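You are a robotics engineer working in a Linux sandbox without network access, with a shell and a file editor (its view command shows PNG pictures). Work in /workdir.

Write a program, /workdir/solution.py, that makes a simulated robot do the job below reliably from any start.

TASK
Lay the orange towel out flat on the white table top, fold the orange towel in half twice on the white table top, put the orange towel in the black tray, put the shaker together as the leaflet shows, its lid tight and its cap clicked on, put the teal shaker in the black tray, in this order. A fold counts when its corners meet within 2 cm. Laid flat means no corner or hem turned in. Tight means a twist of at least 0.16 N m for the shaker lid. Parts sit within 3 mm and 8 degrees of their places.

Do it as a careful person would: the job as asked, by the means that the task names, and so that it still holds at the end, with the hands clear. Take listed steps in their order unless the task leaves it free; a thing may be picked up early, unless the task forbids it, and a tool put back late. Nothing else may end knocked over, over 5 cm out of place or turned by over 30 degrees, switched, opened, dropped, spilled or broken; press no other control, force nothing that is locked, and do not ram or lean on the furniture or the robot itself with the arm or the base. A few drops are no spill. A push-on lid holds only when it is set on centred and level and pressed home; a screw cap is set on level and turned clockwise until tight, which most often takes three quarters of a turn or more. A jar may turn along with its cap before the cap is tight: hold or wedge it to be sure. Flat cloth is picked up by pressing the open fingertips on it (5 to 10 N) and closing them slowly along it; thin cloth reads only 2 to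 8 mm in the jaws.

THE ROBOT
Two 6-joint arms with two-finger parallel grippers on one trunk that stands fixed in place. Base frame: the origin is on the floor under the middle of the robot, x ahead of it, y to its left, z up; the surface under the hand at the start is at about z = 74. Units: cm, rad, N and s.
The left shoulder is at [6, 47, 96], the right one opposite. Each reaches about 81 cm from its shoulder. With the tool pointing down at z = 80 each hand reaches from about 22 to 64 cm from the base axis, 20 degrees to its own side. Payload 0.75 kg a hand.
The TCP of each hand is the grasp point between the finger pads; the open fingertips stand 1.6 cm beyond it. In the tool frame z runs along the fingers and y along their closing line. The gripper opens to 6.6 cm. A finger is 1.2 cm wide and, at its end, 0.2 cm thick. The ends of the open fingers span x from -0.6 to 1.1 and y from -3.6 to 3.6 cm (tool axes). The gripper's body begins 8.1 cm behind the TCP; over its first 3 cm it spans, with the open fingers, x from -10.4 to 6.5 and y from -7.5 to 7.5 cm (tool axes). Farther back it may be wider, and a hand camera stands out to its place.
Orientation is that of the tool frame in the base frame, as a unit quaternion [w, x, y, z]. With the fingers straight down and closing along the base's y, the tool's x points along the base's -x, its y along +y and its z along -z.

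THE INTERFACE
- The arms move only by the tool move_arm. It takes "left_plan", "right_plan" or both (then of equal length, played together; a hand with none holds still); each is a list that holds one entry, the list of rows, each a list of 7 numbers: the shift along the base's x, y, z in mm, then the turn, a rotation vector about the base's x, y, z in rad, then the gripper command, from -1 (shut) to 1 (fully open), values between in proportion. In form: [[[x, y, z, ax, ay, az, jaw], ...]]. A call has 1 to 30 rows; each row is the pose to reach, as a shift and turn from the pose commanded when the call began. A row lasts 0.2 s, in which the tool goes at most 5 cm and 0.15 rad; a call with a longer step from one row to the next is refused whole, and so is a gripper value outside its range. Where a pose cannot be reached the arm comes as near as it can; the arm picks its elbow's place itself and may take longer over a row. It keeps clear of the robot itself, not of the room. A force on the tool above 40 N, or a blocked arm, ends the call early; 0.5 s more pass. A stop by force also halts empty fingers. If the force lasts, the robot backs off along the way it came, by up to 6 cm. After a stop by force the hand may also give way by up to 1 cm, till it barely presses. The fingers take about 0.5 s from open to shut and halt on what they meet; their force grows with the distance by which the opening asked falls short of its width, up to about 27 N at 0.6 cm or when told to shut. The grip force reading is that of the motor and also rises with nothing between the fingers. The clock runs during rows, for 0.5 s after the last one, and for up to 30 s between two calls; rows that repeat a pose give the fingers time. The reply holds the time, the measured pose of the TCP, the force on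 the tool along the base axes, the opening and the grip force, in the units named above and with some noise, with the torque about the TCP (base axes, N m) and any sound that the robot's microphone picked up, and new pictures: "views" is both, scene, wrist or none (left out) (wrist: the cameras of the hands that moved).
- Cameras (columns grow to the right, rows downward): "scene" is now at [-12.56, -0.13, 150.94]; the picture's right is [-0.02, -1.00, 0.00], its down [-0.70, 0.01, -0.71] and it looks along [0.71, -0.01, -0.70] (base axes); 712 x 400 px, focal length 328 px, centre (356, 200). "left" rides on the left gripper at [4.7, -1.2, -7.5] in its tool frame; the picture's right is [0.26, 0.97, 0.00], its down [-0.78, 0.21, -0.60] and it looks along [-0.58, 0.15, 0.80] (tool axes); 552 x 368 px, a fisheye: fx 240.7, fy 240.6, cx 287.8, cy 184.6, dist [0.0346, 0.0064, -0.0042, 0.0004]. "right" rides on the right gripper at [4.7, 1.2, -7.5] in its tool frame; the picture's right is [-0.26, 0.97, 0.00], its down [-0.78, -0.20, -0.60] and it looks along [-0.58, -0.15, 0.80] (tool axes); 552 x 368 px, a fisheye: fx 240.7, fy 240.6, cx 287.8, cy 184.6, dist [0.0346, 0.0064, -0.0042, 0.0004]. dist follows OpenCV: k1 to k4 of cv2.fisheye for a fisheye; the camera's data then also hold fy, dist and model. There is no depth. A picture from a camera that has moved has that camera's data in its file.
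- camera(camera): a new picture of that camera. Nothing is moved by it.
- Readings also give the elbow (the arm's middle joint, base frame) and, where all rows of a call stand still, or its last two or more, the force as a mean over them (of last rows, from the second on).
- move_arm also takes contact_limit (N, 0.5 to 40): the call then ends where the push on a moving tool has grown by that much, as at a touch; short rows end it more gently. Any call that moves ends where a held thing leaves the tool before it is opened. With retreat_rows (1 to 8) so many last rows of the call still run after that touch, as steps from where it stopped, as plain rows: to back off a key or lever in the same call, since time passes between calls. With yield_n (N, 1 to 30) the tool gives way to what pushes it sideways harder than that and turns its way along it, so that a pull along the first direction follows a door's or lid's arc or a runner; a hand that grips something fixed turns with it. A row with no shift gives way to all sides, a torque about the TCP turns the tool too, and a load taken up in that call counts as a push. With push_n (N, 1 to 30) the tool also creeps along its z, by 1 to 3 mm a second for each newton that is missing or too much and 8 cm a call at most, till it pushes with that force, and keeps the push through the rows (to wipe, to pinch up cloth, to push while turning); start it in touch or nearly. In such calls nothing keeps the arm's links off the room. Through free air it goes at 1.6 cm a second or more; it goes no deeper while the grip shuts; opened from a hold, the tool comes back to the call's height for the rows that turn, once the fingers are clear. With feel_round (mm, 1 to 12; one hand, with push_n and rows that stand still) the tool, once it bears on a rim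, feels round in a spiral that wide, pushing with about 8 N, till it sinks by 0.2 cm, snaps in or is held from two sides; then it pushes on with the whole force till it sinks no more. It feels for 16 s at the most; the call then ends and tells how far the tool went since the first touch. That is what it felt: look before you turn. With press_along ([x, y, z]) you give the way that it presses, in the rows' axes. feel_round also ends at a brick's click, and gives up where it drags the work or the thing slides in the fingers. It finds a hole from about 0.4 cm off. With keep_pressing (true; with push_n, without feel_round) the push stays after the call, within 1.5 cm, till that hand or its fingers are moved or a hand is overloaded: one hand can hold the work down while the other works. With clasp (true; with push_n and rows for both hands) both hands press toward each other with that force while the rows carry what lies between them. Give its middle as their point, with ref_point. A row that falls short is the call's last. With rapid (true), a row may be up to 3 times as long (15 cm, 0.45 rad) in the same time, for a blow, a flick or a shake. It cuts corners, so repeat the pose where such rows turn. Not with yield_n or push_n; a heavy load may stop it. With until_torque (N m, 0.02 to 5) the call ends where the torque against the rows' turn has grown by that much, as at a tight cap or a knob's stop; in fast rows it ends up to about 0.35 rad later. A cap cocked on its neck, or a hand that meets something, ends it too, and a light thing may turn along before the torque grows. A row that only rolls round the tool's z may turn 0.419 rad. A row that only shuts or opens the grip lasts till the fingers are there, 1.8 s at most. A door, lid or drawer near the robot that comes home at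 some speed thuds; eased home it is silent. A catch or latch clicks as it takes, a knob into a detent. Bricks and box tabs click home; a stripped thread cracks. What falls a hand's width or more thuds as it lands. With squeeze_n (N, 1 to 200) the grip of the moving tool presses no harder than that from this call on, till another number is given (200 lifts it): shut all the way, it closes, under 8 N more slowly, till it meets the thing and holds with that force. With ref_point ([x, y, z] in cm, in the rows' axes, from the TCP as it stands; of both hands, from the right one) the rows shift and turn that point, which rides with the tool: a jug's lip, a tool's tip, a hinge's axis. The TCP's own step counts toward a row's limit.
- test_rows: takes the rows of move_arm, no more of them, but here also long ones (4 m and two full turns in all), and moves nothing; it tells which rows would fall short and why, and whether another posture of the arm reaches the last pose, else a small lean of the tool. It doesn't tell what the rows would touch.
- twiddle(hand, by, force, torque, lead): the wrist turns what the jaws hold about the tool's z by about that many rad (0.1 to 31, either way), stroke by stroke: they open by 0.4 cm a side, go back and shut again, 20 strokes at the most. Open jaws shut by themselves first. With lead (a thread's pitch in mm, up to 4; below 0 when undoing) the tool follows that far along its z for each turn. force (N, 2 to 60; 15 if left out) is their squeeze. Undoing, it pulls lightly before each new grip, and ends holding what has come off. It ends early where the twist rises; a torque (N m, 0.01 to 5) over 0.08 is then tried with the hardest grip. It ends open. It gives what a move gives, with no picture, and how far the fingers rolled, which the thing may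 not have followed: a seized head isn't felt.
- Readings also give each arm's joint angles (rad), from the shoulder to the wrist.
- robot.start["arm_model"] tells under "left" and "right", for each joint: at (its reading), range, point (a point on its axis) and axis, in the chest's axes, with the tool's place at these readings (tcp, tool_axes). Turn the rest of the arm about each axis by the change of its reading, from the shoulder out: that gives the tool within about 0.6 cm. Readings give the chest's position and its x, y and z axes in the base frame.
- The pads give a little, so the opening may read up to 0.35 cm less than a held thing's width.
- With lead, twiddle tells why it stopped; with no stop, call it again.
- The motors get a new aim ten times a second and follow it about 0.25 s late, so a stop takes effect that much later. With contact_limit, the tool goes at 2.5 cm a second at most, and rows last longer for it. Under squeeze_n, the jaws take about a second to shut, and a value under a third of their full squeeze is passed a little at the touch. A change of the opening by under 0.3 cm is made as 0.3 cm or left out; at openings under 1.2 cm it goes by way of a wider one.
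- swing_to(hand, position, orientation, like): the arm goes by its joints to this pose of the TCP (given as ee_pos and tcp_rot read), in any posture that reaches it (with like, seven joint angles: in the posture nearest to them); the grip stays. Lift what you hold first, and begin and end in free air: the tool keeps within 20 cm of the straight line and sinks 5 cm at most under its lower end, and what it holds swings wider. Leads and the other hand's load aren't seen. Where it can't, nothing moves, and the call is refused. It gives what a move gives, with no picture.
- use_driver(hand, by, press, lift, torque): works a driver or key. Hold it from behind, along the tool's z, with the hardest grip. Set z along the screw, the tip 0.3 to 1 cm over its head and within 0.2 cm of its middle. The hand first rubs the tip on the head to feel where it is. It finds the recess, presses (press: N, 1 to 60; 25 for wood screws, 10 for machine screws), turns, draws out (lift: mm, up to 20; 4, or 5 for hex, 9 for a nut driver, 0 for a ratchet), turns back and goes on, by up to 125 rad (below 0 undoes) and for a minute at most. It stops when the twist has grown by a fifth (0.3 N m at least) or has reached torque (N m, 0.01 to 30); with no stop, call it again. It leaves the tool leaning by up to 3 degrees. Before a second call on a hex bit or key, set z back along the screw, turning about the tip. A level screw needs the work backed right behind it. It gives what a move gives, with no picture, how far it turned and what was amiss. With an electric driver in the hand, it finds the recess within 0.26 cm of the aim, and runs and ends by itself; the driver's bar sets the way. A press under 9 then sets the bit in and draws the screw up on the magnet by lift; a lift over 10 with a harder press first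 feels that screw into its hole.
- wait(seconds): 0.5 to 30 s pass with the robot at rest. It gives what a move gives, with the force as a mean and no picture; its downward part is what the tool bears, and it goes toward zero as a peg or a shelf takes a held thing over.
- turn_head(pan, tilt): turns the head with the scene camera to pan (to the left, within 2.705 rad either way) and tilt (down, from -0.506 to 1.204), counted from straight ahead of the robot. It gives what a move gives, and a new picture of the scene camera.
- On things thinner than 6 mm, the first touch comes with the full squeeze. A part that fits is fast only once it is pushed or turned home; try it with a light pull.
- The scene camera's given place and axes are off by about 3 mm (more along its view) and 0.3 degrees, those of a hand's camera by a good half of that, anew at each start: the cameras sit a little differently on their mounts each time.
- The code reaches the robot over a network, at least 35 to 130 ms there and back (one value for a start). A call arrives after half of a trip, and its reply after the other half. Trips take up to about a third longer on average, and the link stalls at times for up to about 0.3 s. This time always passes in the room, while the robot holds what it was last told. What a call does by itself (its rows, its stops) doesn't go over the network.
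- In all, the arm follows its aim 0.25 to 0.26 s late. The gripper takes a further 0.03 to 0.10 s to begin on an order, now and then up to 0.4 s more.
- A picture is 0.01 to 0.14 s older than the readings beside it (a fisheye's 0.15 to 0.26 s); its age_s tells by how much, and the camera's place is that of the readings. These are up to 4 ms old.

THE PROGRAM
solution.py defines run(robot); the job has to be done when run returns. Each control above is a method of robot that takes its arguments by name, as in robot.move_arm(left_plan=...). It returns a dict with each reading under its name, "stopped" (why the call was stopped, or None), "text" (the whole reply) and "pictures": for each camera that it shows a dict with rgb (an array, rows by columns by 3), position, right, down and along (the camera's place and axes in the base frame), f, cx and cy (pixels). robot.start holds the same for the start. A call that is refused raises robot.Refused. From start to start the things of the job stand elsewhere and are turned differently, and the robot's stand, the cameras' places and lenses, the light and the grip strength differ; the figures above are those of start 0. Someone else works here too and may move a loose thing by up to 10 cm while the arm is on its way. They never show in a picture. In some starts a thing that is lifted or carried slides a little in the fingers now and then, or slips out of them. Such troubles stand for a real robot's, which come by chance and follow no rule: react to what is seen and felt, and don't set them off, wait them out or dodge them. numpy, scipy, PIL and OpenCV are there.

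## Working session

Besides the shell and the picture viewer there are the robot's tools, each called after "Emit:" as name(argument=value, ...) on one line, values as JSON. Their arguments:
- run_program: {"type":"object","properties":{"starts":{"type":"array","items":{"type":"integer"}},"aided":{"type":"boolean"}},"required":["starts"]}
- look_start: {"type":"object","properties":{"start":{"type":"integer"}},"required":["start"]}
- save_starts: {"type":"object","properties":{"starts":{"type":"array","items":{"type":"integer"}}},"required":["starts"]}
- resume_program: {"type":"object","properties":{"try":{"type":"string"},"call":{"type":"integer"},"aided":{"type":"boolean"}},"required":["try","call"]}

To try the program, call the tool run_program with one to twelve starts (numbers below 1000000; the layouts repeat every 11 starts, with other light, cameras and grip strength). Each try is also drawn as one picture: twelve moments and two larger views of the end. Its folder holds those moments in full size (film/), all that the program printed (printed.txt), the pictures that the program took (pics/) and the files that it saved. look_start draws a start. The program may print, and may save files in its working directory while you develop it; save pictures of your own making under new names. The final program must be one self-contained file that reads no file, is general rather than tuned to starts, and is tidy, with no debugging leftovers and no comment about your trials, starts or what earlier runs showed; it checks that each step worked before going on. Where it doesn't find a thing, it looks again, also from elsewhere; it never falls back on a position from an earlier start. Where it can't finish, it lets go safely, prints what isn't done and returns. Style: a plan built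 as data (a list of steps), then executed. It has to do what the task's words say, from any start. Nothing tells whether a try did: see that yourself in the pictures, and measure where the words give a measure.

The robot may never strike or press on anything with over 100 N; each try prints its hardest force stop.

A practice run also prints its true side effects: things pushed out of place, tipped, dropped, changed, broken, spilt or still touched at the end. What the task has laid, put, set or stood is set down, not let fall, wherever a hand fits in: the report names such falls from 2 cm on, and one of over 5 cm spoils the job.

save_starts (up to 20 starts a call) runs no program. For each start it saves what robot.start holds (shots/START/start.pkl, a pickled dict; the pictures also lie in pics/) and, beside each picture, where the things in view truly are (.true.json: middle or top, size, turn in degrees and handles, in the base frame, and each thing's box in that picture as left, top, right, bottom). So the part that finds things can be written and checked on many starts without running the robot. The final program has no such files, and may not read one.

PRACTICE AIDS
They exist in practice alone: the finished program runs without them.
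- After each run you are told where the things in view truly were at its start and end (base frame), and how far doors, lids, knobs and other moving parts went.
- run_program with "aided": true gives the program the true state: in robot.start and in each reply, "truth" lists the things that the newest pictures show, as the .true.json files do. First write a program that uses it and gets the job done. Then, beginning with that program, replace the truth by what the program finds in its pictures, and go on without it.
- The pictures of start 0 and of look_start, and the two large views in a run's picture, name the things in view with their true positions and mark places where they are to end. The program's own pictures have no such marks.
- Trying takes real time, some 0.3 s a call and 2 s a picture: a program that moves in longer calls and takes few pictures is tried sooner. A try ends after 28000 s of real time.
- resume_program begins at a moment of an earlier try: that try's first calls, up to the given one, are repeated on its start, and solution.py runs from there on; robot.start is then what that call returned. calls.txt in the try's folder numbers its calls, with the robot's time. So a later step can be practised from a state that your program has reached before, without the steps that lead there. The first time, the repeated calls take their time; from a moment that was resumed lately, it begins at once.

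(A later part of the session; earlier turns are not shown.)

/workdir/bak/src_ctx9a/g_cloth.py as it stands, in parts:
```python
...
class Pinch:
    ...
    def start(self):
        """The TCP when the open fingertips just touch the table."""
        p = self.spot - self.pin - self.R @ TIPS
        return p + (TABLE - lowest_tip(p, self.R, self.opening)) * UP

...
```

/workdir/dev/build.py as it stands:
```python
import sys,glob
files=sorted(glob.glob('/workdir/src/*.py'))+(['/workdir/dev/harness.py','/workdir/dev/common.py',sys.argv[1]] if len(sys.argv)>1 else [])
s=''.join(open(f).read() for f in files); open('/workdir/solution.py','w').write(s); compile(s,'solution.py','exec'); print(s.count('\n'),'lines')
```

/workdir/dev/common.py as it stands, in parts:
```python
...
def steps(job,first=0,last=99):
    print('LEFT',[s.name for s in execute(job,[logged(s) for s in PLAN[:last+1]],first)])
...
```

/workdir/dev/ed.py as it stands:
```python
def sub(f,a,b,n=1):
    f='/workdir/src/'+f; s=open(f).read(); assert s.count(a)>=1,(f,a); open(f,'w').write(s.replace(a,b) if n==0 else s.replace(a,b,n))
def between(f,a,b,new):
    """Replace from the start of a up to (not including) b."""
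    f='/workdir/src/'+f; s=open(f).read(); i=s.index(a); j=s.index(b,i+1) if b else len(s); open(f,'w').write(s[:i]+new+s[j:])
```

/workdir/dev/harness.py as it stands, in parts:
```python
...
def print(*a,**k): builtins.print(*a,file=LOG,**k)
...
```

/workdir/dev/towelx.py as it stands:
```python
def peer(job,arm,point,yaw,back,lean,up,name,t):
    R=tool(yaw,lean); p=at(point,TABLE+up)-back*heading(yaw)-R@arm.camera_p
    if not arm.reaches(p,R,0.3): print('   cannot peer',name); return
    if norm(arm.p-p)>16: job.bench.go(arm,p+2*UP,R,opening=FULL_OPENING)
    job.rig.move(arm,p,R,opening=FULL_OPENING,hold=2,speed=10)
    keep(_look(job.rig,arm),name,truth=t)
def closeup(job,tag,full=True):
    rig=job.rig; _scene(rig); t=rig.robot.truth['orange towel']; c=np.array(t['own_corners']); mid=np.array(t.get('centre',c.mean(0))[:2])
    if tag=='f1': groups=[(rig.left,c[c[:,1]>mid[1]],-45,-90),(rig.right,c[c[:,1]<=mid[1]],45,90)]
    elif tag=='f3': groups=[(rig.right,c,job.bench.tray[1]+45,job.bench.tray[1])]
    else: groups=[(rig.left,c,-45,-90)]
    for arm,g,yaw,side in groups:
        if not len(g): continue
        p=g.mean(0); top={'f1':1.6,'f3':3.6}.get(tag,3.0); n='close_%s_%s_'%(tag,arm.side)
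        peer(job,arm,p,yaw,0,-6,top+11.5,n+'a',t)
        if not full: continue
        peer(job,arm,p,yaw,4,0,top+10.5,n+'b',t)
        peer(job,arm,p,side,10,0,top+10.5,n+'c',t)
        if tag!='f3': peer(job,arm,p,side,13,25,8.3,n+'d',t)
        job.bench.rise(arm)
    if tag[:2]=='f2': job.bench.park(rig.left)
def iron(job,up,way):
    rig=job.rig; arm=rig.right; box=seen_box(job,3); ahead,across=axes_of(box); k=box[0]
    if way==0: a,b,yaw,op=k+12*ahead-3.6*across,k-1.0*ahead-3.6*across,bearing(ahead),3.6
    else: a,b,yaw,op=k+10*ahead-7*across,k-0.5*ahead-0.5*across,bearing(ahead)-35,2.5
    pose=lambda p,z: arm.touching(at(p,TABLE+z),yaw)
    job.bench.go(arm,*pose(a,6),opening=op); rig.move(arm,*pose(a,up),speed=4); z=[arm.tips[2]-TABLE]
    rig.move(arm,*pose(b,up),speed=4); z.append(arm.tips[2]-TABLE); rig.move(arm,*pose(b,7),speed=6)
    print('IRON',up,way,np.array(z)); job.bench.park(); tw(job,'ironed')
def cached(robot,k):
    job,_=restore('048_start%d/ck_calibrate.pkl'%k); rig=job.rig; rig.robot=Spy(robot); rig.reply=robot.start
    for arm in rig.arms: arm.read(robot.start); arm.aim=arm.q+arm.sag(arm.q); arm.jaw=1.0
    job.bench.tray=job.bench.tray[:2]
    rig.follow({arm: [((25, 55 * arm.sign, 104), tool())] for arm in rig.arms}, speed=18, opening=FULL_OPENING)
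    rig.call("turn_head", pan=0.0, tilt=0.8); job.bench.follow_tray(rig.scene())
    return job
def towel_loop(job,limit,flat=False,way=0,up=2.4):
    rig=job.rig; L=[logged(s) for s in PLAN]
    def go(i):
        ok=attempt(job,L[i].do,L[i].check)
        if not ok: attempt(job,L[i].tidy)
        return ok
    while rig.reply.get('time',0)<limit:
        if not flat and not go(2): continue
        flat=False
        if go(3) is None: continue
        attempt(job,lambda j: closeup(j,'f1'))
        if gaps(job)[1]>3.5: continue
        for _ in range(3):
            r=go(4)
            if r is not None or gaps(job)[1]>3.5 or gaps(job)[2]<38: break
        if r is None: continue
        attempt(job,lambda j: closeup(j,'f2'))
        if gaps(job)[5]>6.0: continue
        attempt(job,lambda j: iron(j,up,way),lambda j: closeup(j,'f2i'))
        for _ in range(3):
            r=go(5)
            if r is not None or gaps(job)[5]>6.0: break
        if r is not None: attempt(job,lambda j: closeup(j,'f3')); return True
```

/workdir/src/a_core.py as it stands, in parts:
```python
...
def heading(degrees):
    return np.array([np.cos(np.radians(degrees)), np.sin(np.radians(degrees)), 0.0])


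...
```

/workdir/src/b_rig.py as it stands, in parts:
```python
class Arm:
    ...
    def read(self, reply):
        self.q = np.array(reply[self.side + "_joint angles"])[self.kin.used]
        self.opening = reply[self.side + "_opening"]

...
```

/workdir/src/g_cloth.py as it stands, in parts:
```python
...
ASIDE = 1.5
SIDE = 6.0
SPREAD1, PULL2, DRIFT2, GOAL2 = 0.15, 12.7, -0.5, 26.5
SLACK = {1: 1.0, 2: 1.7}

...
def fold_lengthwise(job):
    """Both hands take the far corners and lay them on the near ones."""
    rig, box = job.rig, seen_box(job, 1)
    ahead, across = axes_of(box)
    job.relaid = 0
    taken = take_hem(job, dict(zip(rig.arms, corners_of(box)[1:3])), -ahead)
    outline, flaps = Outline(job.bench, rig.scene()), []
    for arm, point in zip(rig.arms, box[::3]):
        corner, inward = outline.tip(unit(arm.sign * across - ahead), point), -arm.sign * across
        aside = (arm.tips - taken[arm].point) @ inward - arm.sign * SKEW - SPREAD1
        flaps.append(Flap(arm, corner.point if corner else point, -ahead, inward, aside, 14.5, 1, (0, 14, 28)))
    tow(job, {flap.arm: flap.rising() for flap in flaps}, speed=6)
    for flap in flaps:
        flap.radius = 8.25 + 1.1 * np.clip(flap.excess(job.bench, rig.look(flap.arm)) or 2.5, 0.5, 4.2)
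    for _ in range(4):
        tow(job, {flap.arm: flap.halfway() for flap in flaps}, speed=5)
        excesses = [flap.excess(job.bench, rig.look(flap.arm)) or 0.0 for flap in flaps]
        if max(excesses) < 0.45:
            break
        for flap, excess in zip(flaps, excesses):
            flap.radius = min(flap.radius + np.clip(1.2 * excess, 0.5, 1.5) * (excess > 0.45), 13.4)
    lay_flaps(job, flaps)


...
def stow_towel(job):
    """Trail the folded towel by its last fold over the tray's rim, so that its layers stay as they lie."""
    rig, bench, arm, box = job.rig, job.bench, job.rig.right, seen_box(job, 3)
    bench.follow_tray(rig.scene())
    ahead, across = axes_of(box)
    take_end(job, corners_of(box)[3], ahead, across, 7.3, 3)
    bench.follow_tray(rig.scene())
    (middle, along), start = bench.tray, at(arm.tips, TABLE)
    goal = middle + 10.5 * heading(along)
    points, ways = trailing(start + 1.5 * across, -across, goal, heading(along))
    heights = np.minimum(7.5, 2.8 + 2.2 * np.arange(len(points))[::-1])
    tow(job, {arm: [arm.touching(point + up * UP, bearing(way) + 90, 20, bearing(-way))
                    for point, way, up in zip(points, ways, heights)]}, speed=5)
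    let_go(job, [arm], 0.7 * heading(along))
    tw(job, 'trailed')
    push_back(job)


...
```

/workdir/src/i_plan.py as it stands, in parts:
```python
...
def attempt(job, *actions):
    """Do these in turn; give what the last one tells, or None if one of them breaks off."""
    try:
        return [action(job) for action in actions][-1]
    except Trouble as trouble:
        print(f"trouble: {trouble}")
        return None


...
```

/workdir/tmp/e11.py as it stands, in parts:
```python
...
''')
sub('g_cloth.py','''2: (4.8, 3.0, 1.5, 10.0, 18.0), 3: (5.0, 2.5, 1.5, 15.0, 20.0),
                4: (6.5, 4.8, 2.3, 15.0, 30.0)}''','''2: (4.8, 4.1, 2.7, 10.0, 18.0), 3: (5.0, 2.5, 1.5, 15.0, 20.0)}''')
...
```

```bash
cd /workdir && python3 tmp/q.py 050 2>/dev/null | grep -E "^==|fold_leng|fold_cros|stow_towe|P \[\(2" | sed -e 's/<[^>]*>//g' -e 's/sides.*//' -e 's/<.*//' | cut -c1-130
```

```text
== 050_start22 VARIANT 0.8 4.6 3.0 across 
     fold_leng c173 B(-0.1 1.0 z1.2) C-D(-0.8 1.4 z1.0)     
  P [(2, [35.6, -20.0], 18.0, 0, 4.8, 0.62)] 
     fold_cros c206 A[28.7  1.4  0.3] B(-0.2 0.4 z1.4) C(0.1 0.0 z1.9) D(1.1 -1.2 z2.5)   
     stow_towe c235 A[ 43.6 -30.9   0.7] B(-0.1 0.2 z1.7) C(-0.6 -0.2 z2.1) D(-1.1 -2.0 z2.8)   
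== 050_start23 VARIANT 1.8 4.6 2.4 hang 
     fold_leng c209 B(0.4 0.5 z1.0) C-D(-2.3 1.3 z0.5)       
  P [(2, [28.7, -21.1], 18.0, 0, 4.8, 0.5)] 
     fold_cros c239 A[21.4 -3.7 -0.3] B(0.2 0.4 z0.2) C(3.2 1.2 z1.3) D(5.7 -1.1 z2.3)    
== 050_start24 VARIANT 0.8 6.6 2.4 turn 
     fold_leng c292 B(-1.4 0.8 z1.4) C-D(-0.9 0.9 z1.0)     
  P [(2, [34.2, -21.3], 18.0, 0, 4.8, 0.42)] 
     fold_cros c325 A[29.6 -2.6  0.3] B(-1.4 0.9 z1.2) C(-1.0 0.3 z1.6) D(-0.2 -0.6 z2.2)   
     stow_towe c354 A[ 45.9 -46.9   0.7] B(-0.6 -1.3 z1.4) C(-0.2 -1.2 z1.9) D(1.1 -1.6 z2.4)   
== 050_start25 VARIANT 1.8 6.6 3.0 across 
== 050_start26 VARIANT 0.8 4.6 2.4 hang 
== 050_start27 VARIANT 1.8 4.6 3.0 turn 
     fold_leng c296 B(-0.1 0.7 z1.0) C-D(-1.6 1.1 z0.3)    
  P [(2, [32.3, -21.6], 18.0, 0, 4.8, 0.72)] 
     fold_cros c328 A[27.  -3.8  0.3] B(-0.1 0.4 z0.9) C(0.0 1.3 z1.5) D(1.2 -0.1 z2.1)   
     stow_towe c357 A[ 44.5 -50.7   0.7] B(0.0 -0.2 z1.3) C(-0.4 -1.1 z1.9) D(1.4 -0.8 z2.4)   
== 050_start28 VARIANT 0.8 6.6 3.0 across 
== 050_start29 VARIANT 1.8 6.6 2.4 hang 
     fold_leng c348 B(0.2 0.9 z1.1) C-D(0.0 1.4 z2.3)   
  P [(2, [37.8, -21.0], 18.0, 0, 4.8, 0.75)] 
     fold_cros c379 A[29.8 -3.8  0.3] B(0.2 0.6 z0.8) C(0.4 2.1 z1.0) D(0.6 1.7 z2.5)   
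     stow_towe c443 A[ 31.6 -47.8   0.7] B(-0.6 1.3 z0.8) C(-1.6 1.2 z0.7) D(-1.2 1.9 z2.1)   
== 050_start30 VARIANT 0.8 4.6 3.0 turn 
     fold_leng c313 B(-0.4 0.3 z2.2) C-D(-0.9 1.8 z0.5)     
  P [(2, [33.4, -16.9], 18.0, 0, 4.8, 0.65)] 
     fold_cros c346 A[28.5  2.9  0.3] B(-0.4 0.3 z2.1) C(-1.9 -1.6 z1.5) D(-0.5 -1.2 z2.0)   
     stow_towe c375 A[ 36.4 -44.7   0.7] B(-0.6 0.1 z2.4) C(2.3 -1.8 z2.0) D(2.6 -1.0 z2.5)   
== 050_start31 VARIANT 1.8 4.6 2.4 across  
     fold_leng c381 B(0.2 0.8 z0.8) C-D(-0.2 0.4 z1.8)   
  P [(2, [35.7, -21.5], 18.0, 0, 4.8, 0.48)] 
     fold_cros c412 A[27.2  0.   0.3] B(0.2 0.5 z0.8) C(1.1 0.9 z1.4) D(0.8 -3.6 z2.8)   
     stow_towe c441 A[ 35.1 -31.    0.7] B(-0.1 0.0 z1.3) C(-1.0 0.1 z1.5) D(-0.9 -3.3 z2.2)   
== 050_start32 VARIANT 0.8 6.6 2.4 hang 
     fold_leng c224 B(0.2 0.5 z1.2) C-D(-0.8 1.1 z1.3)   
  P [(2, [37.4, -18.6], 18.0, 0, 4.8, 0.46)] 
     fold_cros c255 A[29.2  0.8  0.3] B(0.2 0.5 z0.8) C(0.4 0.8 z1.3) D(0.4 -0.7 z2.2)   
     stow_towe c288 A[ 33.4 -43.5   1.2] B(-0.7 1.0 z2.1) C(-1.0 2.2 z3.4) D(0.3 0.6 z3.5)   
== 050_start33 VARIANT 1.8 6.6 3.0 turn 
     fold_leng c376 B(0.3 0.4 z1.3) C-D(-0.5 0.9 z2.2)    
  P [(2, [37.6, -20.2], 18.0, 0, 4.8, 0.82)] 
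     fold_cros c408 A[28.1  0.6  0.5] B(0.2 0.3 z1.0) C(0.6 0.9 z1.5) D(2.3 -0.5 z2.8)   
     stow_towe c437 A[ 42.5 -46.    0.7] B(-0.2 0.0 z1.3) C(-0.8 0.4 z1.8) D(1.0 0.2 z2.6)   
```

```bash
cd /workdir && python3 - <<'E'
import sys; sys.path.insert(0,'dev')
from ed import *
sub('g_cloth.py','if max(excesses) < 0.45:','if max(excesses) < 0.7:')
sub('g_cloth.py','np.clip(1.2 * excess, 0.5, 1.5) * (excess > 0.45)','min(1.2 * excess, 1.5) * (excess > 0.7)')
sub('g_cloth.py','-across, goal, heading(along))','-across, goal, heading(along), LEAD)')
sub('g_cloth.py','SIDE = 6.0\n','SIDE = 6.0\nLEAD = 12.0\n')
s=open('dev/towelx.py').read()
s=s.replace("        attempt(job,lambda j: iron(j,up,way),lambda j: closeup(j,'f2i'))\n","        if not stow: continue\n").replace("flat=False,way=0,up=2.4","flat=False,stow=True")
s=s[:s.index('def iron')]+s[s.index('def cached'):]
s=s.replace("        peer(job,arm,p,yaw,4,0,top+10.5,n+'b',t)\n","        if tag=='f3': peer(job,arm,p,side+80,9,0,top+10.5,n+'b',t)\n")
open('dev/towelx.py','w').write(s)
E
cat dev/towelx.py > dev/x17.py; cat >> dev/x17.py <<'E'
def main(robot):
    global LEAD
    import re; k=int(re.search(r'start(\d+)',os.getcwd()).group(1))
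    job=cached(robot,k); LEAD=(12.0,16.0)[k%2]; print('VARIANT',LEAD); steps(job,1,1)
    if k in (25,26,28,31):
        steps(job,6); attempt(job,clear_hands); towel_loop(job,1150,stow=False)
    else:
        towel_loop(job,700); steps(job,6)
    attempt(job,clear_hands)
E
python3 dev/build.py dev/x17.py; cp -r src bak/ctx11a
```

```text
2647 lines
```

Emit:
run_program(starts=[22,23,24,25,26,27,28,29,30,31,32,33], aided=true)

```text
start 22: the program ran to its end; ended at 1253 s after 731 calls; force stops 3, the hardest at 50 N; side effects: none; picture: runs/053_start22/film.png
truly, at the start (base frame, cm): orange towel middle [62.5, 12.7, 76.5], its own corners [[65.9, 21.6, 74.3], [59.9, 7.1, 74.3], [56.5, -2.1, 74.3], [67.2, 23.5, 74.3]], 24% lying open; white table top top [59.5, -9.0, 74.0], turned -90.0 degrees; black tray top [52.1, -42.5, 74.4], turned -99.0 degrees; teal shaker middle [49.6, 15.8, 81.5], turned -106.0 degrees; whisk ball middle [41.0, 9.6, 75.8], turned -88.0 degrees; yellow strainer middle [34.0, 34.8, 75.1], turned -79.0 degrees; carry ring middle [44.3, 30.1, 74.4], turned 16.0 degrees; shaker lid middle [54.9, 27.5, 76.3], turned 87.0 degrees; spout cap middle [35.7, 11.7, 74.8], turned 89.0 degrees; orange seal cup middle [41.5, 57.3, 74.6], turned -90.0 degrees; orange seal cup middle [41.5, 51.8, 74.6], turned -90.0 degrees; screw bonnet middle [52.5, 57.8, 74.8], turned 90.0 degrees; coil spring middle [46.5, 51.7, 74.7], turned -90.0 degrees; tap body middle [51.8, 90.8, 77.2], turned -90.0 degrees; valve stem middle [43.0, 96.7, 78.1], turned -90.0 degrees; screw bonnet middle [52.5, 50.8, 74.8], turned 90.0 degrees
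truly, at the end (base frame, cm): orange towel middle [50.0, -43.1, 75.7], its own corners [[37.7, -46.4, 74.7], [38.4, -47.0, 76.4], [37.4, -46.2, 76.1], [37.8, -46.1, 75.5]], 27% lying open; white table top top [59.5, -9.0, 74.0], turned -90.0 degrees; black tray top [52.1, -42.5, 74.4], turned -99.0 degrees; teal shaker middle [64.0, -51.6, 81.9], turned -107.0 degrees; carry ring middle [63.3, -52.5, 87.6], turned -126.0 degrees; shaker lid middle [64.0, -51.6, 90.4], turned 176.0 degrees; spout cap middle [64.0, -51.6, 92.3], turned -70.0 degrees; orange seal cup middle [41.5, 57.3, 74.6], turned -90.0 degrees; orange seal cup middle [41.5, 51.8, 74.6], turned -90.0 degrees; folded blue t-shirt middle [44.5, -72.7, 79.2], turned -90.0 degrees; blue tap lever middle [42.7, 44.7, 74.8], turned -90.0 degrees; folded blue t-shirt middle [44.5, -73.2, 77.1], turned -89.0 degrees; folded blue t-shirt middle [44.5, -72.7, 75.0], turned -91.0 degrees; screw bonnet middle [52.5, 57.8, 74.8], turned 90.0 degrees; screw bonnet middle [52.5, 50.8, 74.8], turned 90.0 degrees; white tap lever middle [51.7, 44.7, 74.8], turned -90.0 degrees

start 23: the program ran to its end; ended at 1816 s after 1049 calls; force stops 0; side effects: none; picture: runs/053_start23/film.png
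truly, at the start (base frame, cm): orange towel middle [62.4, 12.2, 76.4], its own corners [[65.6, 22.9, 74.3], [59.7, 7.6, 74.3], [52.9, -2.4, 74.3], [67.5, 23.6, 78.5]], 29% lying open; white table top top [59.5, -9.0, 74.0], turned -90.0 degrees; black tray top [50.9, -41.2, 74.4], turned -83.0 degrees; teal shaker middle [37.6, 13.9, 81.5], turned -70.0 degrees; whisk ball middle [44.9, 15.8, 75.8], turned -97.0 degrees; yellow strainer middle [29.0, 27.5, 75.1], turned -95.0 degrees; carry ring middle [44.7, 30.0, 74.4], turned 34.0 degrees; shaker lid middle [55.2, 30.7, 76.3], turned 71.0 degrees; spout cap middle [53.3, 20.9, 74.8], turned 96.0 degrees
truly, at the end (base frame, cm): orange towel middle [49.0, -41.8, 75.6], its own corners [[39.4, -49.1, 75.2], [37.9, -50.3, 75.4], [38.9, -49.9, 76.2], [40.5, -49.6, 74.8]], 27% lying open; white table top top [59.5, -9.0, 74.0], turned -90.0 degrees; black tray top [50.9, -41.2, 74.4], turned -83.0 degrees; teal shaker middle [63.9, -32.3, 81.9], turned -92.0 degrees; carry ring middle [64.0, -33.5, 87.6], turned -85.0 degrees; shaker lid middle [63.9, -32.3, 90.4], turned 158.0 degrees; spout cap middle [63.9, -32.3, 92.3], turned -4.0 degrees; orange seal cup middle [41.5, 57.3, 74.6], turned -90.0 degrees; orange seal cup middle [41.5, 51.8, 74.6], turned -90.0 degrees; blue tap lever middle [42.7, 44.7, 74.8], turned -90.0 degrees; folded blue t-shirt middle [44.5, -72.7, 79.2], turned -90.0 degrees; folded blue t-shirt middle [44.5, -73.2, 77.1], turned -89.0 degrees; folded blue t-shirt middle [44.5, -72.7, 75.0], turned -91.0 degrees; screw bonnet middle [52.5, 57.8, 74.8], turned 90.0 degrees; screw bonnet middle [52.5, 50.8, 74.8], turned 90.0 degrees; white tap lever middle [51.7, 44.7, 74.8], turned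 -90.0 degrees

start 24: the program ran to its end; ended at 1105 s after 651 calls; force stops 1, the hardest at 40 N; side effects: none; picture: runs/053_start24/film.png
truly, at the start (base frame, cm): orange towel middle [62.3, 12.7, 76.6], its own corners [[65.9, 21.6, 74.3], [59.9, 7.1, 74.3], [56.5, -2.1, 74.3], [67.8, 22.6, 75.3]], 23% lying open; white table top top [59.5, -9.0, 74.0], turned -90.0 degrees; black tray top [56.2, -45.7, 74.4], turned -88.0 degrees; teal shaker middle [47.0, 10.4, 81.5], turned -54.0 degrees; whisk ball middle [38.8, 8.2, 75.8], turned -98.0 degrees; yellow strainer middle [35.0, 29.1, 75.1], turned -82.0 degrees; carry ring middle [47.4, 30.8, 74.4], turned 14.0 degrees; shaker lid middle [60.6, 28.3, 76.3], turned 106.0 degrees; spout cap middle [44.4, 18.6, 74.8], turned 104.0 degrees; blue tap lever middle [42.7, 44.7, 74.8], turned -90.0 degrees
truly, at the end (base frame, cm): orange towel middle [53.2, -45.9, 75.7], its own corners [[42.6, -51.7, 75.6], [41.7, -49.2, 75.4], [44.2, -51.2, 79.2], [42.2, -51.9, 75.1]], 27% lying open; white table top top [59.5, -9.0, 74.0], turned -90.0 degrees; black tray top [56.2, -45.7, 74.4], turned -88.0 degrees; teal shaker middle [68.7, -37.9, 81.9], turned -59.0 degrees; carry ring middle [69.3, -38.9, 87.6], turned -57.0 degrees; shaker lid middle [68.7, -37.9, 90.4], turned -161.0 degrees; spout cap middle [68.7, -37.9, 92.3], turned 65.0 degrees; orange seal cup middle [41.5, 57.3, 74.6], turned -90.0 degrees; orange seal cup middle [41.5, 51.8, 74.6], turned -90.0 degrees; folded blue t-shirt middle [44.5, -72.7, 79.2], turned -90.0 degrees; blue tap lever middle [42.7, 44.7, 74.8], turned -90.0 degrees; folded blue t-shirt middle [44.5, -73.2, 77.1], turned -89.0 degrees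; folded blue t-shirt middle [44.5, -72.7, 75.0], turned -91.0 degrees; screw bonnet middle [52.5, 57.8, 74.8], turned 90.0 degrees; screw bonnet middle [52.5, 50.8, 74.8], turned 90.0 degrees; white tap lever middle [51.7, 44.7, 74.8], turned -90.0 degrees

start 25: the program ran to its end; ended at 1209 s after 687 calls; force stops 3, the hardest at 42 N; side effects: none; picture: runs/053_start25/film.png
truly, at the start (base frame, cm): orange towel middle [62.2, 12.5, 76.7], its own corners [[65.8, 21.8, 74.3], [59.8, 7.1, 74.3], [56.1, -2.1, 74.3], [67.3, 22.3, 74.4]], 22% lying open; white table top top [59.5, -9.0, 74.0], turned -90.0 degrees; black tray top [50.7, -39.1, 74.4], turned -77.0 degrees; teal shaker middle [51.6, 17.8, 81.5], turned -91.0 degrees; whisk ball middle [35.8, 14.2, 75.8], turned -89.0 degrees; yellow strainer middle [30.7, 30.5, 75.1], turned -76.0 degrees; carry ring middle [43.5, 31.6, 74.4], turned 0.0 degrees; shaker lid middle [60.8, 25.7, 76.3], turned 56.0 degrees; spout cap middle [48.4, 24.9, 74.8], turned 82.0 degrees; orange seal cup middle [41.5, 57.3, 74.6], turned -90.0 degrees; coil spring middle [46.5, 57.2, 74.7], turned -90.0 degrees; orange seal cup middle [41.5, 51.8, 74.6], turned -90.0 degrees; screw bonnet middle [52.5, 57.8, 74.8], turned 90.0 degrees; coil spring middle [46.5, 51.7, 74.7], turned -90.0 degrees; tap body middle [51.8, 90.8, 77.2], turned -90.0 degrees; screw bonnet middle [52.5, 50.8, 74.8], turned 90.0 degrees
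truly, at the end (base frame, cm): orange towel middle [43.4, 1.9, 75.3], its own corners [[30.0, 23.9, 74.3], [28.8, -19.2, 74.7], [58.3, -18.5, 74.3], [58.0, 19.8, 74.4]], 89% lying open; white table top top [59.5, -9.0, 74.0], turned -90.0 degrees; black tray top [50.7, -39.1, 74.4], turned -77.0 degrees; yellow strainer middle [46.7, 34.4, 75.1], turned 45.0 degrees; shaker lid middle [53.5, 34.9, 76.3], turned 63.0 degrees; spout cap middle [27.9, 36.2, 74.8], turned 68.0 degrees; orange seal cup middle [41.5, 57.3, 74.6], turned -90.0 degrees; orange seal cup middle [41.5, 51.8, 74.6], turned -90.0 degrees; blue tap lever middle [42.7, 44.7, 74.8], turned -90.0 degrees; folded blue t-shirt middle [44.5, -72.7, 79.2], turned -90.0 degrees; folded blue t-shirt middle [44.5, -73.2, 77.1], turned -89.0 degrees; folded blue t-shirt middle [44.5, -72.7, 75.0], turned -91.0 degrees; screw bonnet middle [52.5, 57.8, 74.8], turned 90.0 degrees; screw bonnet middle [52.5, 50.8, 74.8], turned 90.0 degrees; white tap lever middle [51.7, 44.7, 74.8], turned -90.0 degrees; black tray middle [50.7, -39.1, 75.4], turned -77.0 degrees

start 26: the program ran to its end; ended at 1246 s after 773 calls; force stops 1, the hardest at 40 N; side effects: none; picture: runs/053_start26/film.png
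truly, at the start (base frame, cm): orange towel middle [62.3, 12.7, 76.5], its own corners [[65.9, 21.6, 74.3], [59.9, 7.1, 74.3], [56.4, -2.1, 74.3], [67.5, 23.1, 74.3]], 23% lying open; white table top top [59.5, -9.0, 74.0], turned -90.0 degrees; black tray top [50.0, -40.0, 74.4], turned -104.0 degrees; teal shaker middle [51.1, 17.7, 81.5], turned -92.0 degrees; whisk ball middle [33.6, 19.8, 75.8], turned -63.0 degrees; yellow strainer middle [31.3, 27.2, 75.1], turned -84.0 degrees; carry ring middle [44.0, 32.9, 74.4], turned 14.0 degrees; shaker lid middle [56.1, 28.0, 76.3], turned 105.0 degrees; spout cap middle [41.4, 14.7, 74.8], turned 89.0 degrees; orange seal cup middle [41.5, 57.3, 74.6], turned -90.0 degrees; orange seal cup middle [41.5, 51.8, 74.6], turned -90.0 degrees; screw bonnet middle [52.5, 57.8, 74.8], turned 90.0 degrees; coil spring middle [46.5, 51.7, 74.7], turned -90.0 degrees; tap body middle [51.8, 90.8, 77.2], turned -90.0 degrees; valve stem middle [43.0, 96.7, 78.1], turned -90.0 degrees; screw bonnet middle [52.5, 50.8, 74.8], turned 90.0 degrees
truly, at the end (base frame, cm): orange towel middle [36.6, 4.7, 74.6], its own corners [[28.8, 25.6, 74.3], [32.2, -17.8, 74.3], [32.5, -17.9, 75.2], [24.3, 24.6, 74.6]], 52% lying open; white table top top [59.5, -9.0, 74.0], turned -90.0 degrees; black tray top [50.0, -40.0, 74.4], turned -104.0 degrees; teal shaker middle [61.0, -42.8, 81.9], turned -105.0 degrees; carry ring middle [60.9, -44.0, 87.6], turned -95.0 degrees; shaker lid middle [61.0, -42.8, 90.4], turned 163.0 degrees; spout cap middle [61.0, -42.8, 92.3], turned 116.0 degrees; orange seal cup middle [41.5, 57.3, 74.6], turned -90.0 degrees; orange seal cup middle [41.5, 51.8, 74.6], turned -90.0 degrees; blue tap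 lever middle [42.7, 44.7, 74.8], turned -90.0 degrees; folded blue t-shirt middle [44.5, -72.7, 79.2], turned -90.0 degrees; folded blue t-shirt middle [44.5, -73.2, 77.1], turned -89.0 degrees; folded blue t-shirt middle [44.5, -72.7, 75.0], turned -91.0 degrees; screw bonnet middle [52.5, 57.8, 74.8], turned 90.0 degrees; screw bonnet middle [52.5, 50.8, 74.8], turned 90.0 degrees; white tap lever middle [51.7, 44.7, 74.8], turned -90.0 degrees

start 27: the program ran to its end; ended at 1304 s after 744 calls; force stops 3, the hardest at 40 N; side effects: none; picture: runs/053_start27/film.png
truly, at the start (base frame, cm): orange towel middle [62.4, 12.7, 76.5], its own corners [[65.9, 21.6, 74.3], [59.9, 7.1, 74.3], [56.5, -2.1, 74.3], [67.2, 23.3, 74.3]], 24% lying open; white table top top [59.5, -9.0, 74.0], turned -90.0 degrees; black tray top [53.4, -43.9, 74.4], turned -83.0 degrees; teal shaker middle [46.9, 9.5, 81.5], turned -69.0 degrees; whisk ball middle [31.6, 16.2, 75.8], turned -83.0 degrees; yellow strainer middle [30.2, 26.7, 75.1], turned -68.0 degrees; carry ring middle [50.7, 18.9, 74.4], turned -14.0 degrees; shaker lid middle [55.1, 28.3, 76.3], turned 77.0 degrees; spout cap middle [41.3, 24.6, 74.8], turned 93.0 degrees; black tray middle [53.4, -43.9, 75.4], turned -83.0 degrees; blue tap lever middle [42.7, 44.7, 74.8], turned -90.0 degrees; white tap lever middle [51.7, 44.7, 74.8], turned -90.0 degrees
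truly, at the end (base frame, cm): orange towel middle [51.0, -44.6, 75.6], its own corners [[41.4, -52.4, 74.7], [41.6, -51.7, 77.1], [39.9, -52.0, 75.8], [40.8, -52.7, 75.8]], 26% lying open; white table top top [59.5, -9.0, 74.0], turned -90.0 degrees; black tray top [53.4, -43.9, 74.4], turned -83.0 degrees; teal shaker middle [35.8, 4.9, 81.5], turned -50.0 degrees; whisk ball middle [35.9, 5.0, 76.2], turned -120.0 degrees; yellow strainer middle [35.8, 4.9, 89.3], turned -83.0 degrees; carry ring middle [36.6, 3.9, 87.2], turned -52.0 degrees; shaker lid middle [55.1, 28.3, 76.3], turned 77.0 degrees; spout cap middle [40.8, 25.1, 74.8], turned 83.0 degrees; orange seal cup middle [41.5, 51.8, 74.6], turned -90.0 degrees; orange seal cup middle [41.5, 57.3, 74.6], turned -90.0 degrees; blue tap lever middle [42.7, 44.7, 74.8], turned -90.0 degrees; folded blue t-shirt middle [44.5, -72.7, 79.2], turned -90.0 degrees; folded blue t-shirt middle [44.5, -73.2, 77.1], turned -89.0 degrees; folded blue t-shirt middle [44.5, -72.7, 75.0], turned -91.0 degrees; screw bonnet middle [52.5, 57.8, 74.8], turned 90.0 degrees

start 28: the program ran to its end; ended at 1213 s after 661 calls; force stops 1, the hardest at 42 N; side effects: none; picture: runs/053_start28/film.png
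truly, at the start (base frame, cm): orange towel middle [62.5, 12.7, 76.5], its own corners [[65.9, 21.6, 74.3], [59.9, 7.1, 74.3], [56.5, -2.1, 74.3], [67.2, 23.5, 74.3]], 24% lying open; white table top top [59.5, -9.0, 74.0], turned -90.0 degrees; black tray top [59.6, -39.9, 74.4], turned -86.0 degrees; teal shaker middle [50.9, 14.9, 81.5], turned -68.0 degrees; whisk ball middle [34.8, 9.5, 75.8], turned -126.0 degrees; yellow strainer middle [40.7, 34.2, 75.1], turned -69.0 degrees; carry ring middle [51.5, 25.1, 74.4], turned -1.0 degrees; shaker lid middle [63.5, 32.0, 76.3], turned 53.0 degrees; spout cap middle [42.3, 23.1, 74.8], turned 67.0 degrees; blue tap lever middle [42.7, 44.7, 74.8], turned -90.0 degrees
truly, at the end (base frame, cm): orange towel middle [44.0, -4.0, 76.3], its own corners [[38.6, 2.6, 74.4], [37.8, -12.4, 74.7], [36.3, -11.5, 74.3], [37.7, -1.1, 74.9]], 19% lying open; white table top top [59.5, -9.0, 74.0], turned -90.0 degrees; black tray top [59.6, -39.9, 74.4], turned -86.0 degrees; teal shaker middle [70.9, -39.2, 81.9], turned -63.0 degrees; carry ring middle [71.4, -40.3, 87.6], turned -65.0 degrees; shaker lid middle [70.9, -39.2, 90.4], turned 149.0 degrees; spout cap middle [70.9, -39.2, 92.3], turned 9.0 degrees; orange seal cup middle [41.5, 57.3, 74.6], turned -90.0 degrees; orange seal cup middle [41.5, 51.8, 74.6], turned -90.0 degrees; blue tap lever middle [42.7, 44.7, 74.8], turned -90.0 degrees; folded blue t-shirt middle [44.5, -72.7, 79.2], turned -90.0 degrees; folded blue t-shirt middle [44.5, -73.2, 77.1], turned -89.0 degrees; folded blue t-shirt middle [44.5, -72.7, 75.0], turned -91.0 degrees; screw bonnet middle [52.5, 57.8, 74.8], turned 90.0 degrees; screw bonnet middle [52.5, 50.8, 74.8], turned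 90.0 degrees; white tap lever middle [51.7, 44.7, 74.8], turned -90.0 degrees

start 29: the program ran to its end; ended at 890 s after 523 calls; force stops 0; side effects: none; picture: runs/053_start29/film.png
truly, at the start (base frame, cm): orange towel middle [62.5, 12.7, 76.5], its own corners [[65.9, 21.7, 74.3], [59.9, 7.2, 74.3], [56.5, -2.1, 74.3], [67.2, 23.6, 74.3]], 24% lying open; white table top top [59.5, -9.0, 74.0], turned -90.0 degrees; black tray top [46.1, -43.7, 74.4], turned -97.0 degrees; teal shaker middle [37.5, 13.1, 81.5], turned -81.0 degrees; whisk ball middle [29.5, 18.0, 75.8], turned -102.0 degrees; yellow strainer middle [36.9, 27.5, 75.1], turned -66.0 degrees; carry ring middle [50.6, 32.4, 74.4], turned -37.0 degrees; shaker lid middle [65.0, 31.2, 76.3], turned 123.0 degrees; spout cap middle [53.6, 18.8, 74.8], turned 100.0 degrees; black tray middle [46.1, -43.7, 75.4], turned -97.0 degrees; blue tap lever middle [42.7, 44.8, 74.8], turned -90.0 degrees; white tap lever middle [51.7, 44.8, 74.8], turned -90.0 degrees
truly, at the end (base frame, cm): orange towel middle [43.5, -43.7, 75.6], its own corners [[31.7, -48.1, 75.3], [31.2, -49.0, 76.0], [32.8, -49.2, 76.7], [31.8, -48.4, 74.7]], 27% lying open; white table top top [59.5, -9.0, 74.0], turned -90.0 degrees; black tray top [46.1, -43.7, 74.4], turned -97.0 degrees; teal shaker middle [36.3, 4.8, 81.5], turned -58.0 degrees; whisk ball middle [36.2, 4.8, 76.2], turned -126.0 degrees; yellow strainer middle [36.2, 4.8, 89.3], turned -88.0 degrees; carry ring middle [36.9, 3.7, 87.2], turned -60.0 degrees; shaker lid middle [65.0, 31.2, 76.3], turned 123.0 degrees; spout cap middle [31.1, 35.5, 74.8], turned 106.0 degrees

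start 30: the program ran to its end; ended at 1278 s after 754 calls; force stops 3, the hardest at 46 N; side effects: none; picture: runs/053_start30/film.png
truly, at the start (base frame, cm): orange towel middle [62.3, 12.7, 76.5], its own corners [[65.9, 21.6, 74.3], [59.9, 7.2, 74.3], [56.4, -2.1, 74.3], [67.7, 22.8, 74.3]], 23% lying open; white table top top [59.5, -9.0, 74.0], turned -90.0 degrees; black tray top [46.0, -38.6, 74.4], turned -83.0 degrees; teal shaker middle [50.2, 12.2, 81.5], turned -94.0 degrees; whisk ball middle [33.1, 12.0, 75.8], turned -61.0 degrees; yellow strainer middle [34.8, 28.4, 75.1], turned -75.0 degrees; carry ring middle [45.8, 30.5, 74.4], turned -28.0 degrees; shaker lid middle [57.3, 29.5, 76.3], turned 76.0 degrees; spout cap middle [46.1, 18.9, 74.8], turned 68.0 degrees; orange seal cup middle [41.5, 57.3, 74.6], turned -90.0 degrees; orange seal cup middle [41.5, 51.8, 74.6], turned -90.0 degrees; screw bonnet middle [52.5, 57.8, 74.8], turned 90.0 degrees; coil spring middle [46.5, 51.8, 74.7], turned -90.0 degrees; tap body middle [51.7, 90.8, 77.2], turned -90.0 degrees; valve stem middle [43.0, 96.8, 78.1], turned -90.0 degrees; screw bonnet middle [52.5, 50.8, 74.8], turned 90.0 degrees
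truly, at the end (base frame, cm): orange towel middle [44.0, -39.5, 75.6], its own corners [[33.7, -47.1, 75.2], [33.4, -47.3, 75.9], [36.0, -47.3, 76.9], [32.8, -46.9, 74.7]], 27% lying open; white table top top [59.5, -9.0, 74.0], turned -90.0 degrees; black tray top [46.0, -38.6, 74.4], turned -83.0 degrees; teal shaker middle [58.2, -30.5, 81.9], turned -92.0 degrees; carry ring middle [58.3, -31.7, 87.6], turned -87.0 degrees; shaker lid middle [58.2, -30.5, 90.4], turned 173.0 degrees; spout cap middle [58.2, -30.5, 92.3], turned -82.0 degrees; orange seal cup middle [41.5, 57.3, 74.6], turned -90.0 degrees; orange seal cup middle [41.5, 51.8, 74.6], turned -90.0 degrees; blue tap lever middle [42.7, 44.8, 74.8], turned -90.0 degrees; folded blue t-shirt middle [44.5, -72.7, 79.2], turned -90.0 degrees; folded blue t-shirt middle [44.6, -73.2, 77.1], turned -89.0 degrees; folded blue t-shirt middle [44.5, -72.6, 75.0], turned -91.0 degrees; screw bonnet middle [52.5, 57.8, 74.8], turned 90.0 degrees; black tray middle [46.0, -38.6, 75.4], turned -83.0 degrees; screw bonnet middle [52.5, 50.8, 74.8], turned 90.0 degrees

start 31: the program ran to its end; ended at 1327 s after 694 calls; force stops 1, the hardest at 40 N; side effects: none; picture: runs/053_start31/film.png
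truly, at the start (base frame, cm): orange towel middle [62.2, 12.7, 76.7], its own corners [[65.9, 21.6, 74.3], [59.9, 7.1, 74.3], [56.4, -2.1, 74.3], [68.5, 22.0, 78.6]], 22% lying open; white table top top [59.5, -9.0, 74.0], turned -90.0 degrees; black tray top [47.0, -41.1, 74.4], turned -92.0 degrees; teal shaker middle [50.3, 18.1, 81.5], turned -95.0 degrees; whisk ball middle [38.1, 11.6, 75.8], turned -92.0 degrees; yellow strainer middle [30.5, 17.2, 75.1], turned -126.0 degrees; carry ring middle [45.1, 33.6, 74.4], turned 1.0 degrees; shaker lid middle [59.2, 30.8, 76.3], turned 54.0 degrees; spout cap middle [39.6, 22.5, 74.8], turned 93.0 degrees; black tray middle [47.0, -41.1, 75.4], turned -92.0 degrees
truly, at the end (base frame, cm): orange towel middle [46.8, -0.1, 76.4], its own corners [[52.3, -7.5, 74.3], [31.5, -14.2, 74.5], [33.7, 9.4, 74.6], [58.7, 16.3, 74.8]], 45% lying open; white table top top [59.5, -9.0, 74.0], turned -90.0 degrees; black tray top [47.0, -41.1, 74.4], turned -92.0 degrees; teal shaker middle [41.2, 3.9, 76.9], turned -80.0 degrees; yellow strainer middle [64.1, 0.5, 75.2], turned -18.0 degrees; carry ring middle [47.6, 3.9, 76.5], turned -86.0 degrees; shaker lid middle [59.2, 30.8, 76.3], turned 54.0 degrees; spout cap middle [38.6, 24.5, 74.8], turned 50.0 degrees; orange seal cup middle [41.5, 57.3, 74.6], turned -90.0 degrees; orange seal cup middle [41.5, 51.8, 74.6], turned -90.0 degrees; folded blue t-shirt middle [44.5, -72.7, 79.2], turned -90.0 degrees; blue tap lever middle [42.7, 44.7, 74.8], turned -90.0 degrees; folded blue t-shirt middle [44.5, -73.2, 77.1], turned -89.0 degrees; folded blue t-shirt middle [44.5, -72.7, 75.0], turned -91.0 degrees; black tray middle [47.0, -41.1, 75.4], turned -92.0 degrees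; screw bonnet middle [52.5, 57.8, 74.8], turned 90.0 degrees

start 32: the program ran to its end; ended at 1637 s after 1150 calls; force stops 3, the hardest at 50 N; side effects: none; picture: runs/053_start32/film.png
truly, at the start (base frame, cm): orange towel middle [62.5, 12.7, 76.5], its own corners [[65.9, 21.7, 74.3], [59.9, 7.2, 74.3], [56.5, -2.1, 74.3], [67.2, 23.6, 74.3]], 24% lying open; white table top top [59.5, -9.0, 74.0], turned -90.0 degrees; black tray top [49.9, -41.2, 74.4], turned -97.0 degrees; teal shaker middle [44.3, 12.9, 81.5], turned -69.0 degrees; whisk ball middle [36.9, 22.1, 75.8], turned -103.0 degrees; yellow strainer middle [44.2, 30.7, 75.1], turned -95.0 degrees; carry ring middle [53.5, 25.0, 74.4], turned -10.0 degrees; shaker lid middle [65.9, 32.3, 76.3], turned 58.0 degrees; spout cap middle [32.7, 11.9, 74.8], turned 92.0 degrees; black tray middle [49.9, -41.2, 75.4], turned -97.0 degrees
truly, at the end (base frame, cm): orange towel middle [48.1, -41.4, 75.7], its own corners [[35.7, -44.0, 74.7], [37.9, -47.3, 76.0], [36.4, -45.4, 75.8], [35.4, -46.2, 75.9]], 27% lying open; white table top top [59.5, -9.0, 74.0], turned -90.0 degrees; black tray top [49.9, -41.2, 74.4], turned -97.0 degrees; teal shaker middle [36.1, 4.2, 81.5], turned -25.0 degrees; yellow strainer middle [44.2, 30.7, 75.1], turned -95.0 degrees; carry ring middle [33.3, 31.6, 74.4], turned -49.0 degrees; shaker lid middle [65.9, 32.3, 76.3], turned 58.0 degrees; spout cap middle [38.8, 26.6, 74.8], turned 148.0 degrees; orange seal cup middle [41.5, 57.3, 74.6], turned -90.0 degrees; orange seal cup middle [41.5, 51.8, 74.6], turned -90.0 degrees; blue tap lever middle [42.7, 44.8, 74.8], turned -90.0 degrees; coil spring middle [46.5, 51.8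, 74.7], turned -90.0 degrees; folded blue t-shirt middle [44.5, -72.7, 79.2], turned -90.0 degrees; folded blue t-shirt middle [44.6, -73.2, 77.1], turned -89.0 degrees; screw bonnet middle [52.5, 57.8, 74.8], turned 90.0 degrees; folded blue t-shirt middle [44.5, -72.6, 75.0], turned -91.0 degrees

start 33: the program ran to its end; ended at 1362 s after 789 calls; force stops 4, the hardest at 48 N; side effects: none; picture: runs/053_start33/film.png
truly, at the start (base frame, cm): orange towel middle [62.5, 12.7, 76.5], its own corners [[65.9, 21.6, 74.3], [59.9, 7.1, 74.3], [56.5, -2.1, 74.3], [67.2, 23.5, 74.3]], 24% lying open; white table top top [59.5, -9.0, 74.0], turned -90.0 degrees; black tray top [52.1, -42.5, 74.4], turned -99.0 degrees; teal shaker middle [49.6, 15.8, 81.5], turned -106.0 degrees; whisk ball middle [41.0, 9.6, 75.8], turned -88.0 degrees; yellow strainer middle [34.0, 34.8, 75.1], turned -79.0 degrees; carry ring middle [44.3, 30.1, 74.4], turned 16.0 degrees; shaker lid middle [54.9, 27.5, 76.3], turned 87.0 degrees; spout cap middle [35.7, 11.7, 74.8], turned 89.0 degrees; blue tap lever middle [42.7, 44.7, 74.8], turned -90.0 degrees
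truly, at the end (base frame, cm): orange towel middle [50.0, -42.8, 75.6], its own corners [[38.5, -47.9, 75.1], [38.5, -44.5, 76.4], [37.1, -44.9, 75.8], [37.2, -46.5, 75.4]], 27% lying open; white table top top [59.5, -9.0, 74.0], turned -90.0 degrees; black tray top [52.1, -42.5, 74.4], turned -99.0 degrees; teal shaker middle [64.4, -50.8, 81.9], turned -112.0 degrees; carry ring middle [64.1, -52.0, 87.6], turned -104.0 degrees; shaker lid middle [64.4, -50.8, 90.4], turned 164.0 degrees; spout cap middle [64.4, -50.8, 92.3], turned -69.0 degrees; orange seal cup middle [41.5, 57.3, 74.6], turned -90.0 degrees; orange seal cup middle [41.5, 51.8, 74.6], turned -90.0 degrees; folded blue t-shirt middle [44.5, -72.7, 79.2], turned -90.0 degrees; blue tap lever middle [42.7, 44.7, 74.8], turned -90.0 degrees; folded blue t-shirt middle [44.5, -73.2, 77.1], turned -89.0 degrees; folded blue t-shirt middle [44.5, -72.7, 75.0], turned -91.0 degrees; screw bonnet middle [52.5, 57.8, 74.8], turned 90.0 degrees; screw bonnet middle [52.5, 50.8, 74.8], turned 90.0 degrees; white tap lever middle [51.7, 44.7, 74.8], turned -90.0 degrees
```

```bash
cd /workdir; for d in runs/053_start*; do echo "== ${d#runs/053_}"; grep -E "^(CHECK|trouble|LEFT|Trace|[A-Za-z]*Error)" $d/log.txt | sed -e 's/CHECK //' -e 's/ c[0-9]* / /' -e 's/True/+/' -e 's/False/-/' -e 's/trouble: /!/' -e 's/LEFT.*//' -e 's/gaps.* \([0-9.]*\) *\]/g\1/' -e 's/fold_//' | cut -c1-70 | tr '\n' '|'; echo; done
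```

```text
== start22
make_room + t104||spread - t276 open 0.88|spread - t438 open 0.97|spread + t501 open 1.0|lengthwise + t551 g1.39|crosswise + t630 g|stow_towel + t711 g1.28|stand_bottle + t802|ball + t896|ring + t950|strainer + t1002|lid + t1046|screw_lid + t1154|cap + t1208|stow_shaker - t1252|stow_shaker - t1252|stow_shaker - t1252||
== start23
make_room + t119||spread - t298 open 0.58|spread - t477 open 0.96|spread + t541 open 1.0|lengthwise - t592 g|!a corner of the towel cannot be got at|spread + t877 open 0.96|lengthwise + t931 g1.84|crosswise - t1041 g2.56|stow_towel + t1133 g2.69|stand_bottle + t1185|ball + t1282|ring + t1453|strainer + t1515|lid + t1583|screw_lid + t1696|cap + t1770|stow_shaker - t1814|stow_shaker - t1814|stow_shaker - t1814||
== start24
make_room + t95||spread - t273 open 0.86|spread + t335 open 0.99|lengthwise + t384 g|crosswise - t492 g3.14|stow_towel + t570 g|stand_bottle + t622|ball + t714|ring + t774|strainer + t835|lid + t903|screw_lid + t1010|cap + t1063|stow_shaker + t1105||
== start25
make_room + t137||stand_bottle + t219|ball + t315|ring + t416|strainer - t464|!the bottle's top is not to be made out|!the bottle's top is not to be made out|!the bottle's top is not to be made out||!a corner of the towel cannot be got at|spread - t795 open 0.89|spread - t858 open 0.88|!a corner of the towel cannot be got at|spread - t1082 open 0.88|spread - t1146 open 0.89|spread - t1208 open 0.89|
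== start26
make_room + t162||stand_bottle + t243|ball + t333|ring + t390|strainer + t454|!the lid does not go on|lid + t710|screw_lid + t817|cap + t881|stow_shaker + t926||spread - t1092 open 0.96|spread + t1156 open 1.0|lengthwise - t1212 g4.61|
== start27
!the ring slipped from the fingers|make_room + t112||spread - t281 open 0.55|spread - t455 open 0.8|spread - t550 open 0.8|spread + t612 open 0.98|lengthwise + t663 g3.76|spread + t759 open 0.98|lengthwise + t809 g1.51|crosswise - t890 g2.62|stow_towel + t975 g1.73|stand_bottle + t1066|ball + t1157|ring + t1220|strainer - t1272|!the bottle's top is not to be made out|!the bottle's top is not to be made out|!the bottle's top is not to be made out||
== start28
make_room + t103||stand_bottle + t148|ball + t229|ring + t282|strainer + t330|lid + t376|screw_lid + t486|cap + t541|stow_shaker + t588||spread - t761 open 0.98|spread + t825 open 0.99|lengthwise + t876 g|crosswise + t986 g1.64|!no opposite corners of the towel came to hand|
== start29
make_room + t97||spread - t280 open 0.93|spread + t343 open 0.98|lengthwise + t394 g1.49|crosswise + t500 g1.17|stow_towel + t581 g1.61|stand_bottle + t674|ball + t759|ring + t812|strainer - t865|!the bottle's top is not to be made out|!the bottle's top is not to be made out|!the bottle's top is not to be made out||!swing_to was refused: it found no way there; nothing moved|
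== start30
make_room + t134||spread - t324 open 0.92|spread - t389 open 0.99|spread - t452 open 0.99|spread + t515 open 1.0|lengthwise + t565 g|crosswise + t649 g3.04|stow_towel + t731 g3.22|stand_bottle + t783|ball + t868|ring + t940|strainer + t989|lid + t1064|screw_lid + t1169|cap + t1235|stow_shaker - t1277|stow_shaker - t1277|stow_shaker - t1277||
== start31
make_room + t129||stand_bottle + t219|ball + t322|ring + t386|strainer - t441|!the bottle's top is not to be made out|!the bottle's top is not to be made out|!the bottle's top is not to be made out||!a corner of the towel cannot be got at|!a corner of the towel cannot be got at|!the towel slipped from the fingers|!a corner of the towel cannot be got at|!a corner of the towel cannot be got at|!a corner of the towel cannot be got at|!the hands do not hold a long hem|
== start32
make_room + t150||spread - t317 open 0.96|spread + t378 open 1.0|lengthwise + t428 g|crosswise + t508 g|stow_towel + t587 g3.97|stand_bottle + t676|ball + t787|!the ring does not go on|!the ring does not go on|!the ring does not go on|!the ring does not go on||
== start33
make_room + t105||spread - t291 open 0.6|spread - t466 open 0.93|spread + t528 open 1.0|lengthwise + t579 g2.39|crosswise - t663 g|stow_towel + t746 g|stand_bottle + t841|ball + t925|ring + t1043|strainer + t1089|lid + t1148|screw_lid + t1258|cap + t1315|stow_shaker - t1361|stow_shaker - t1361|stow_shaker - t1361||
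```

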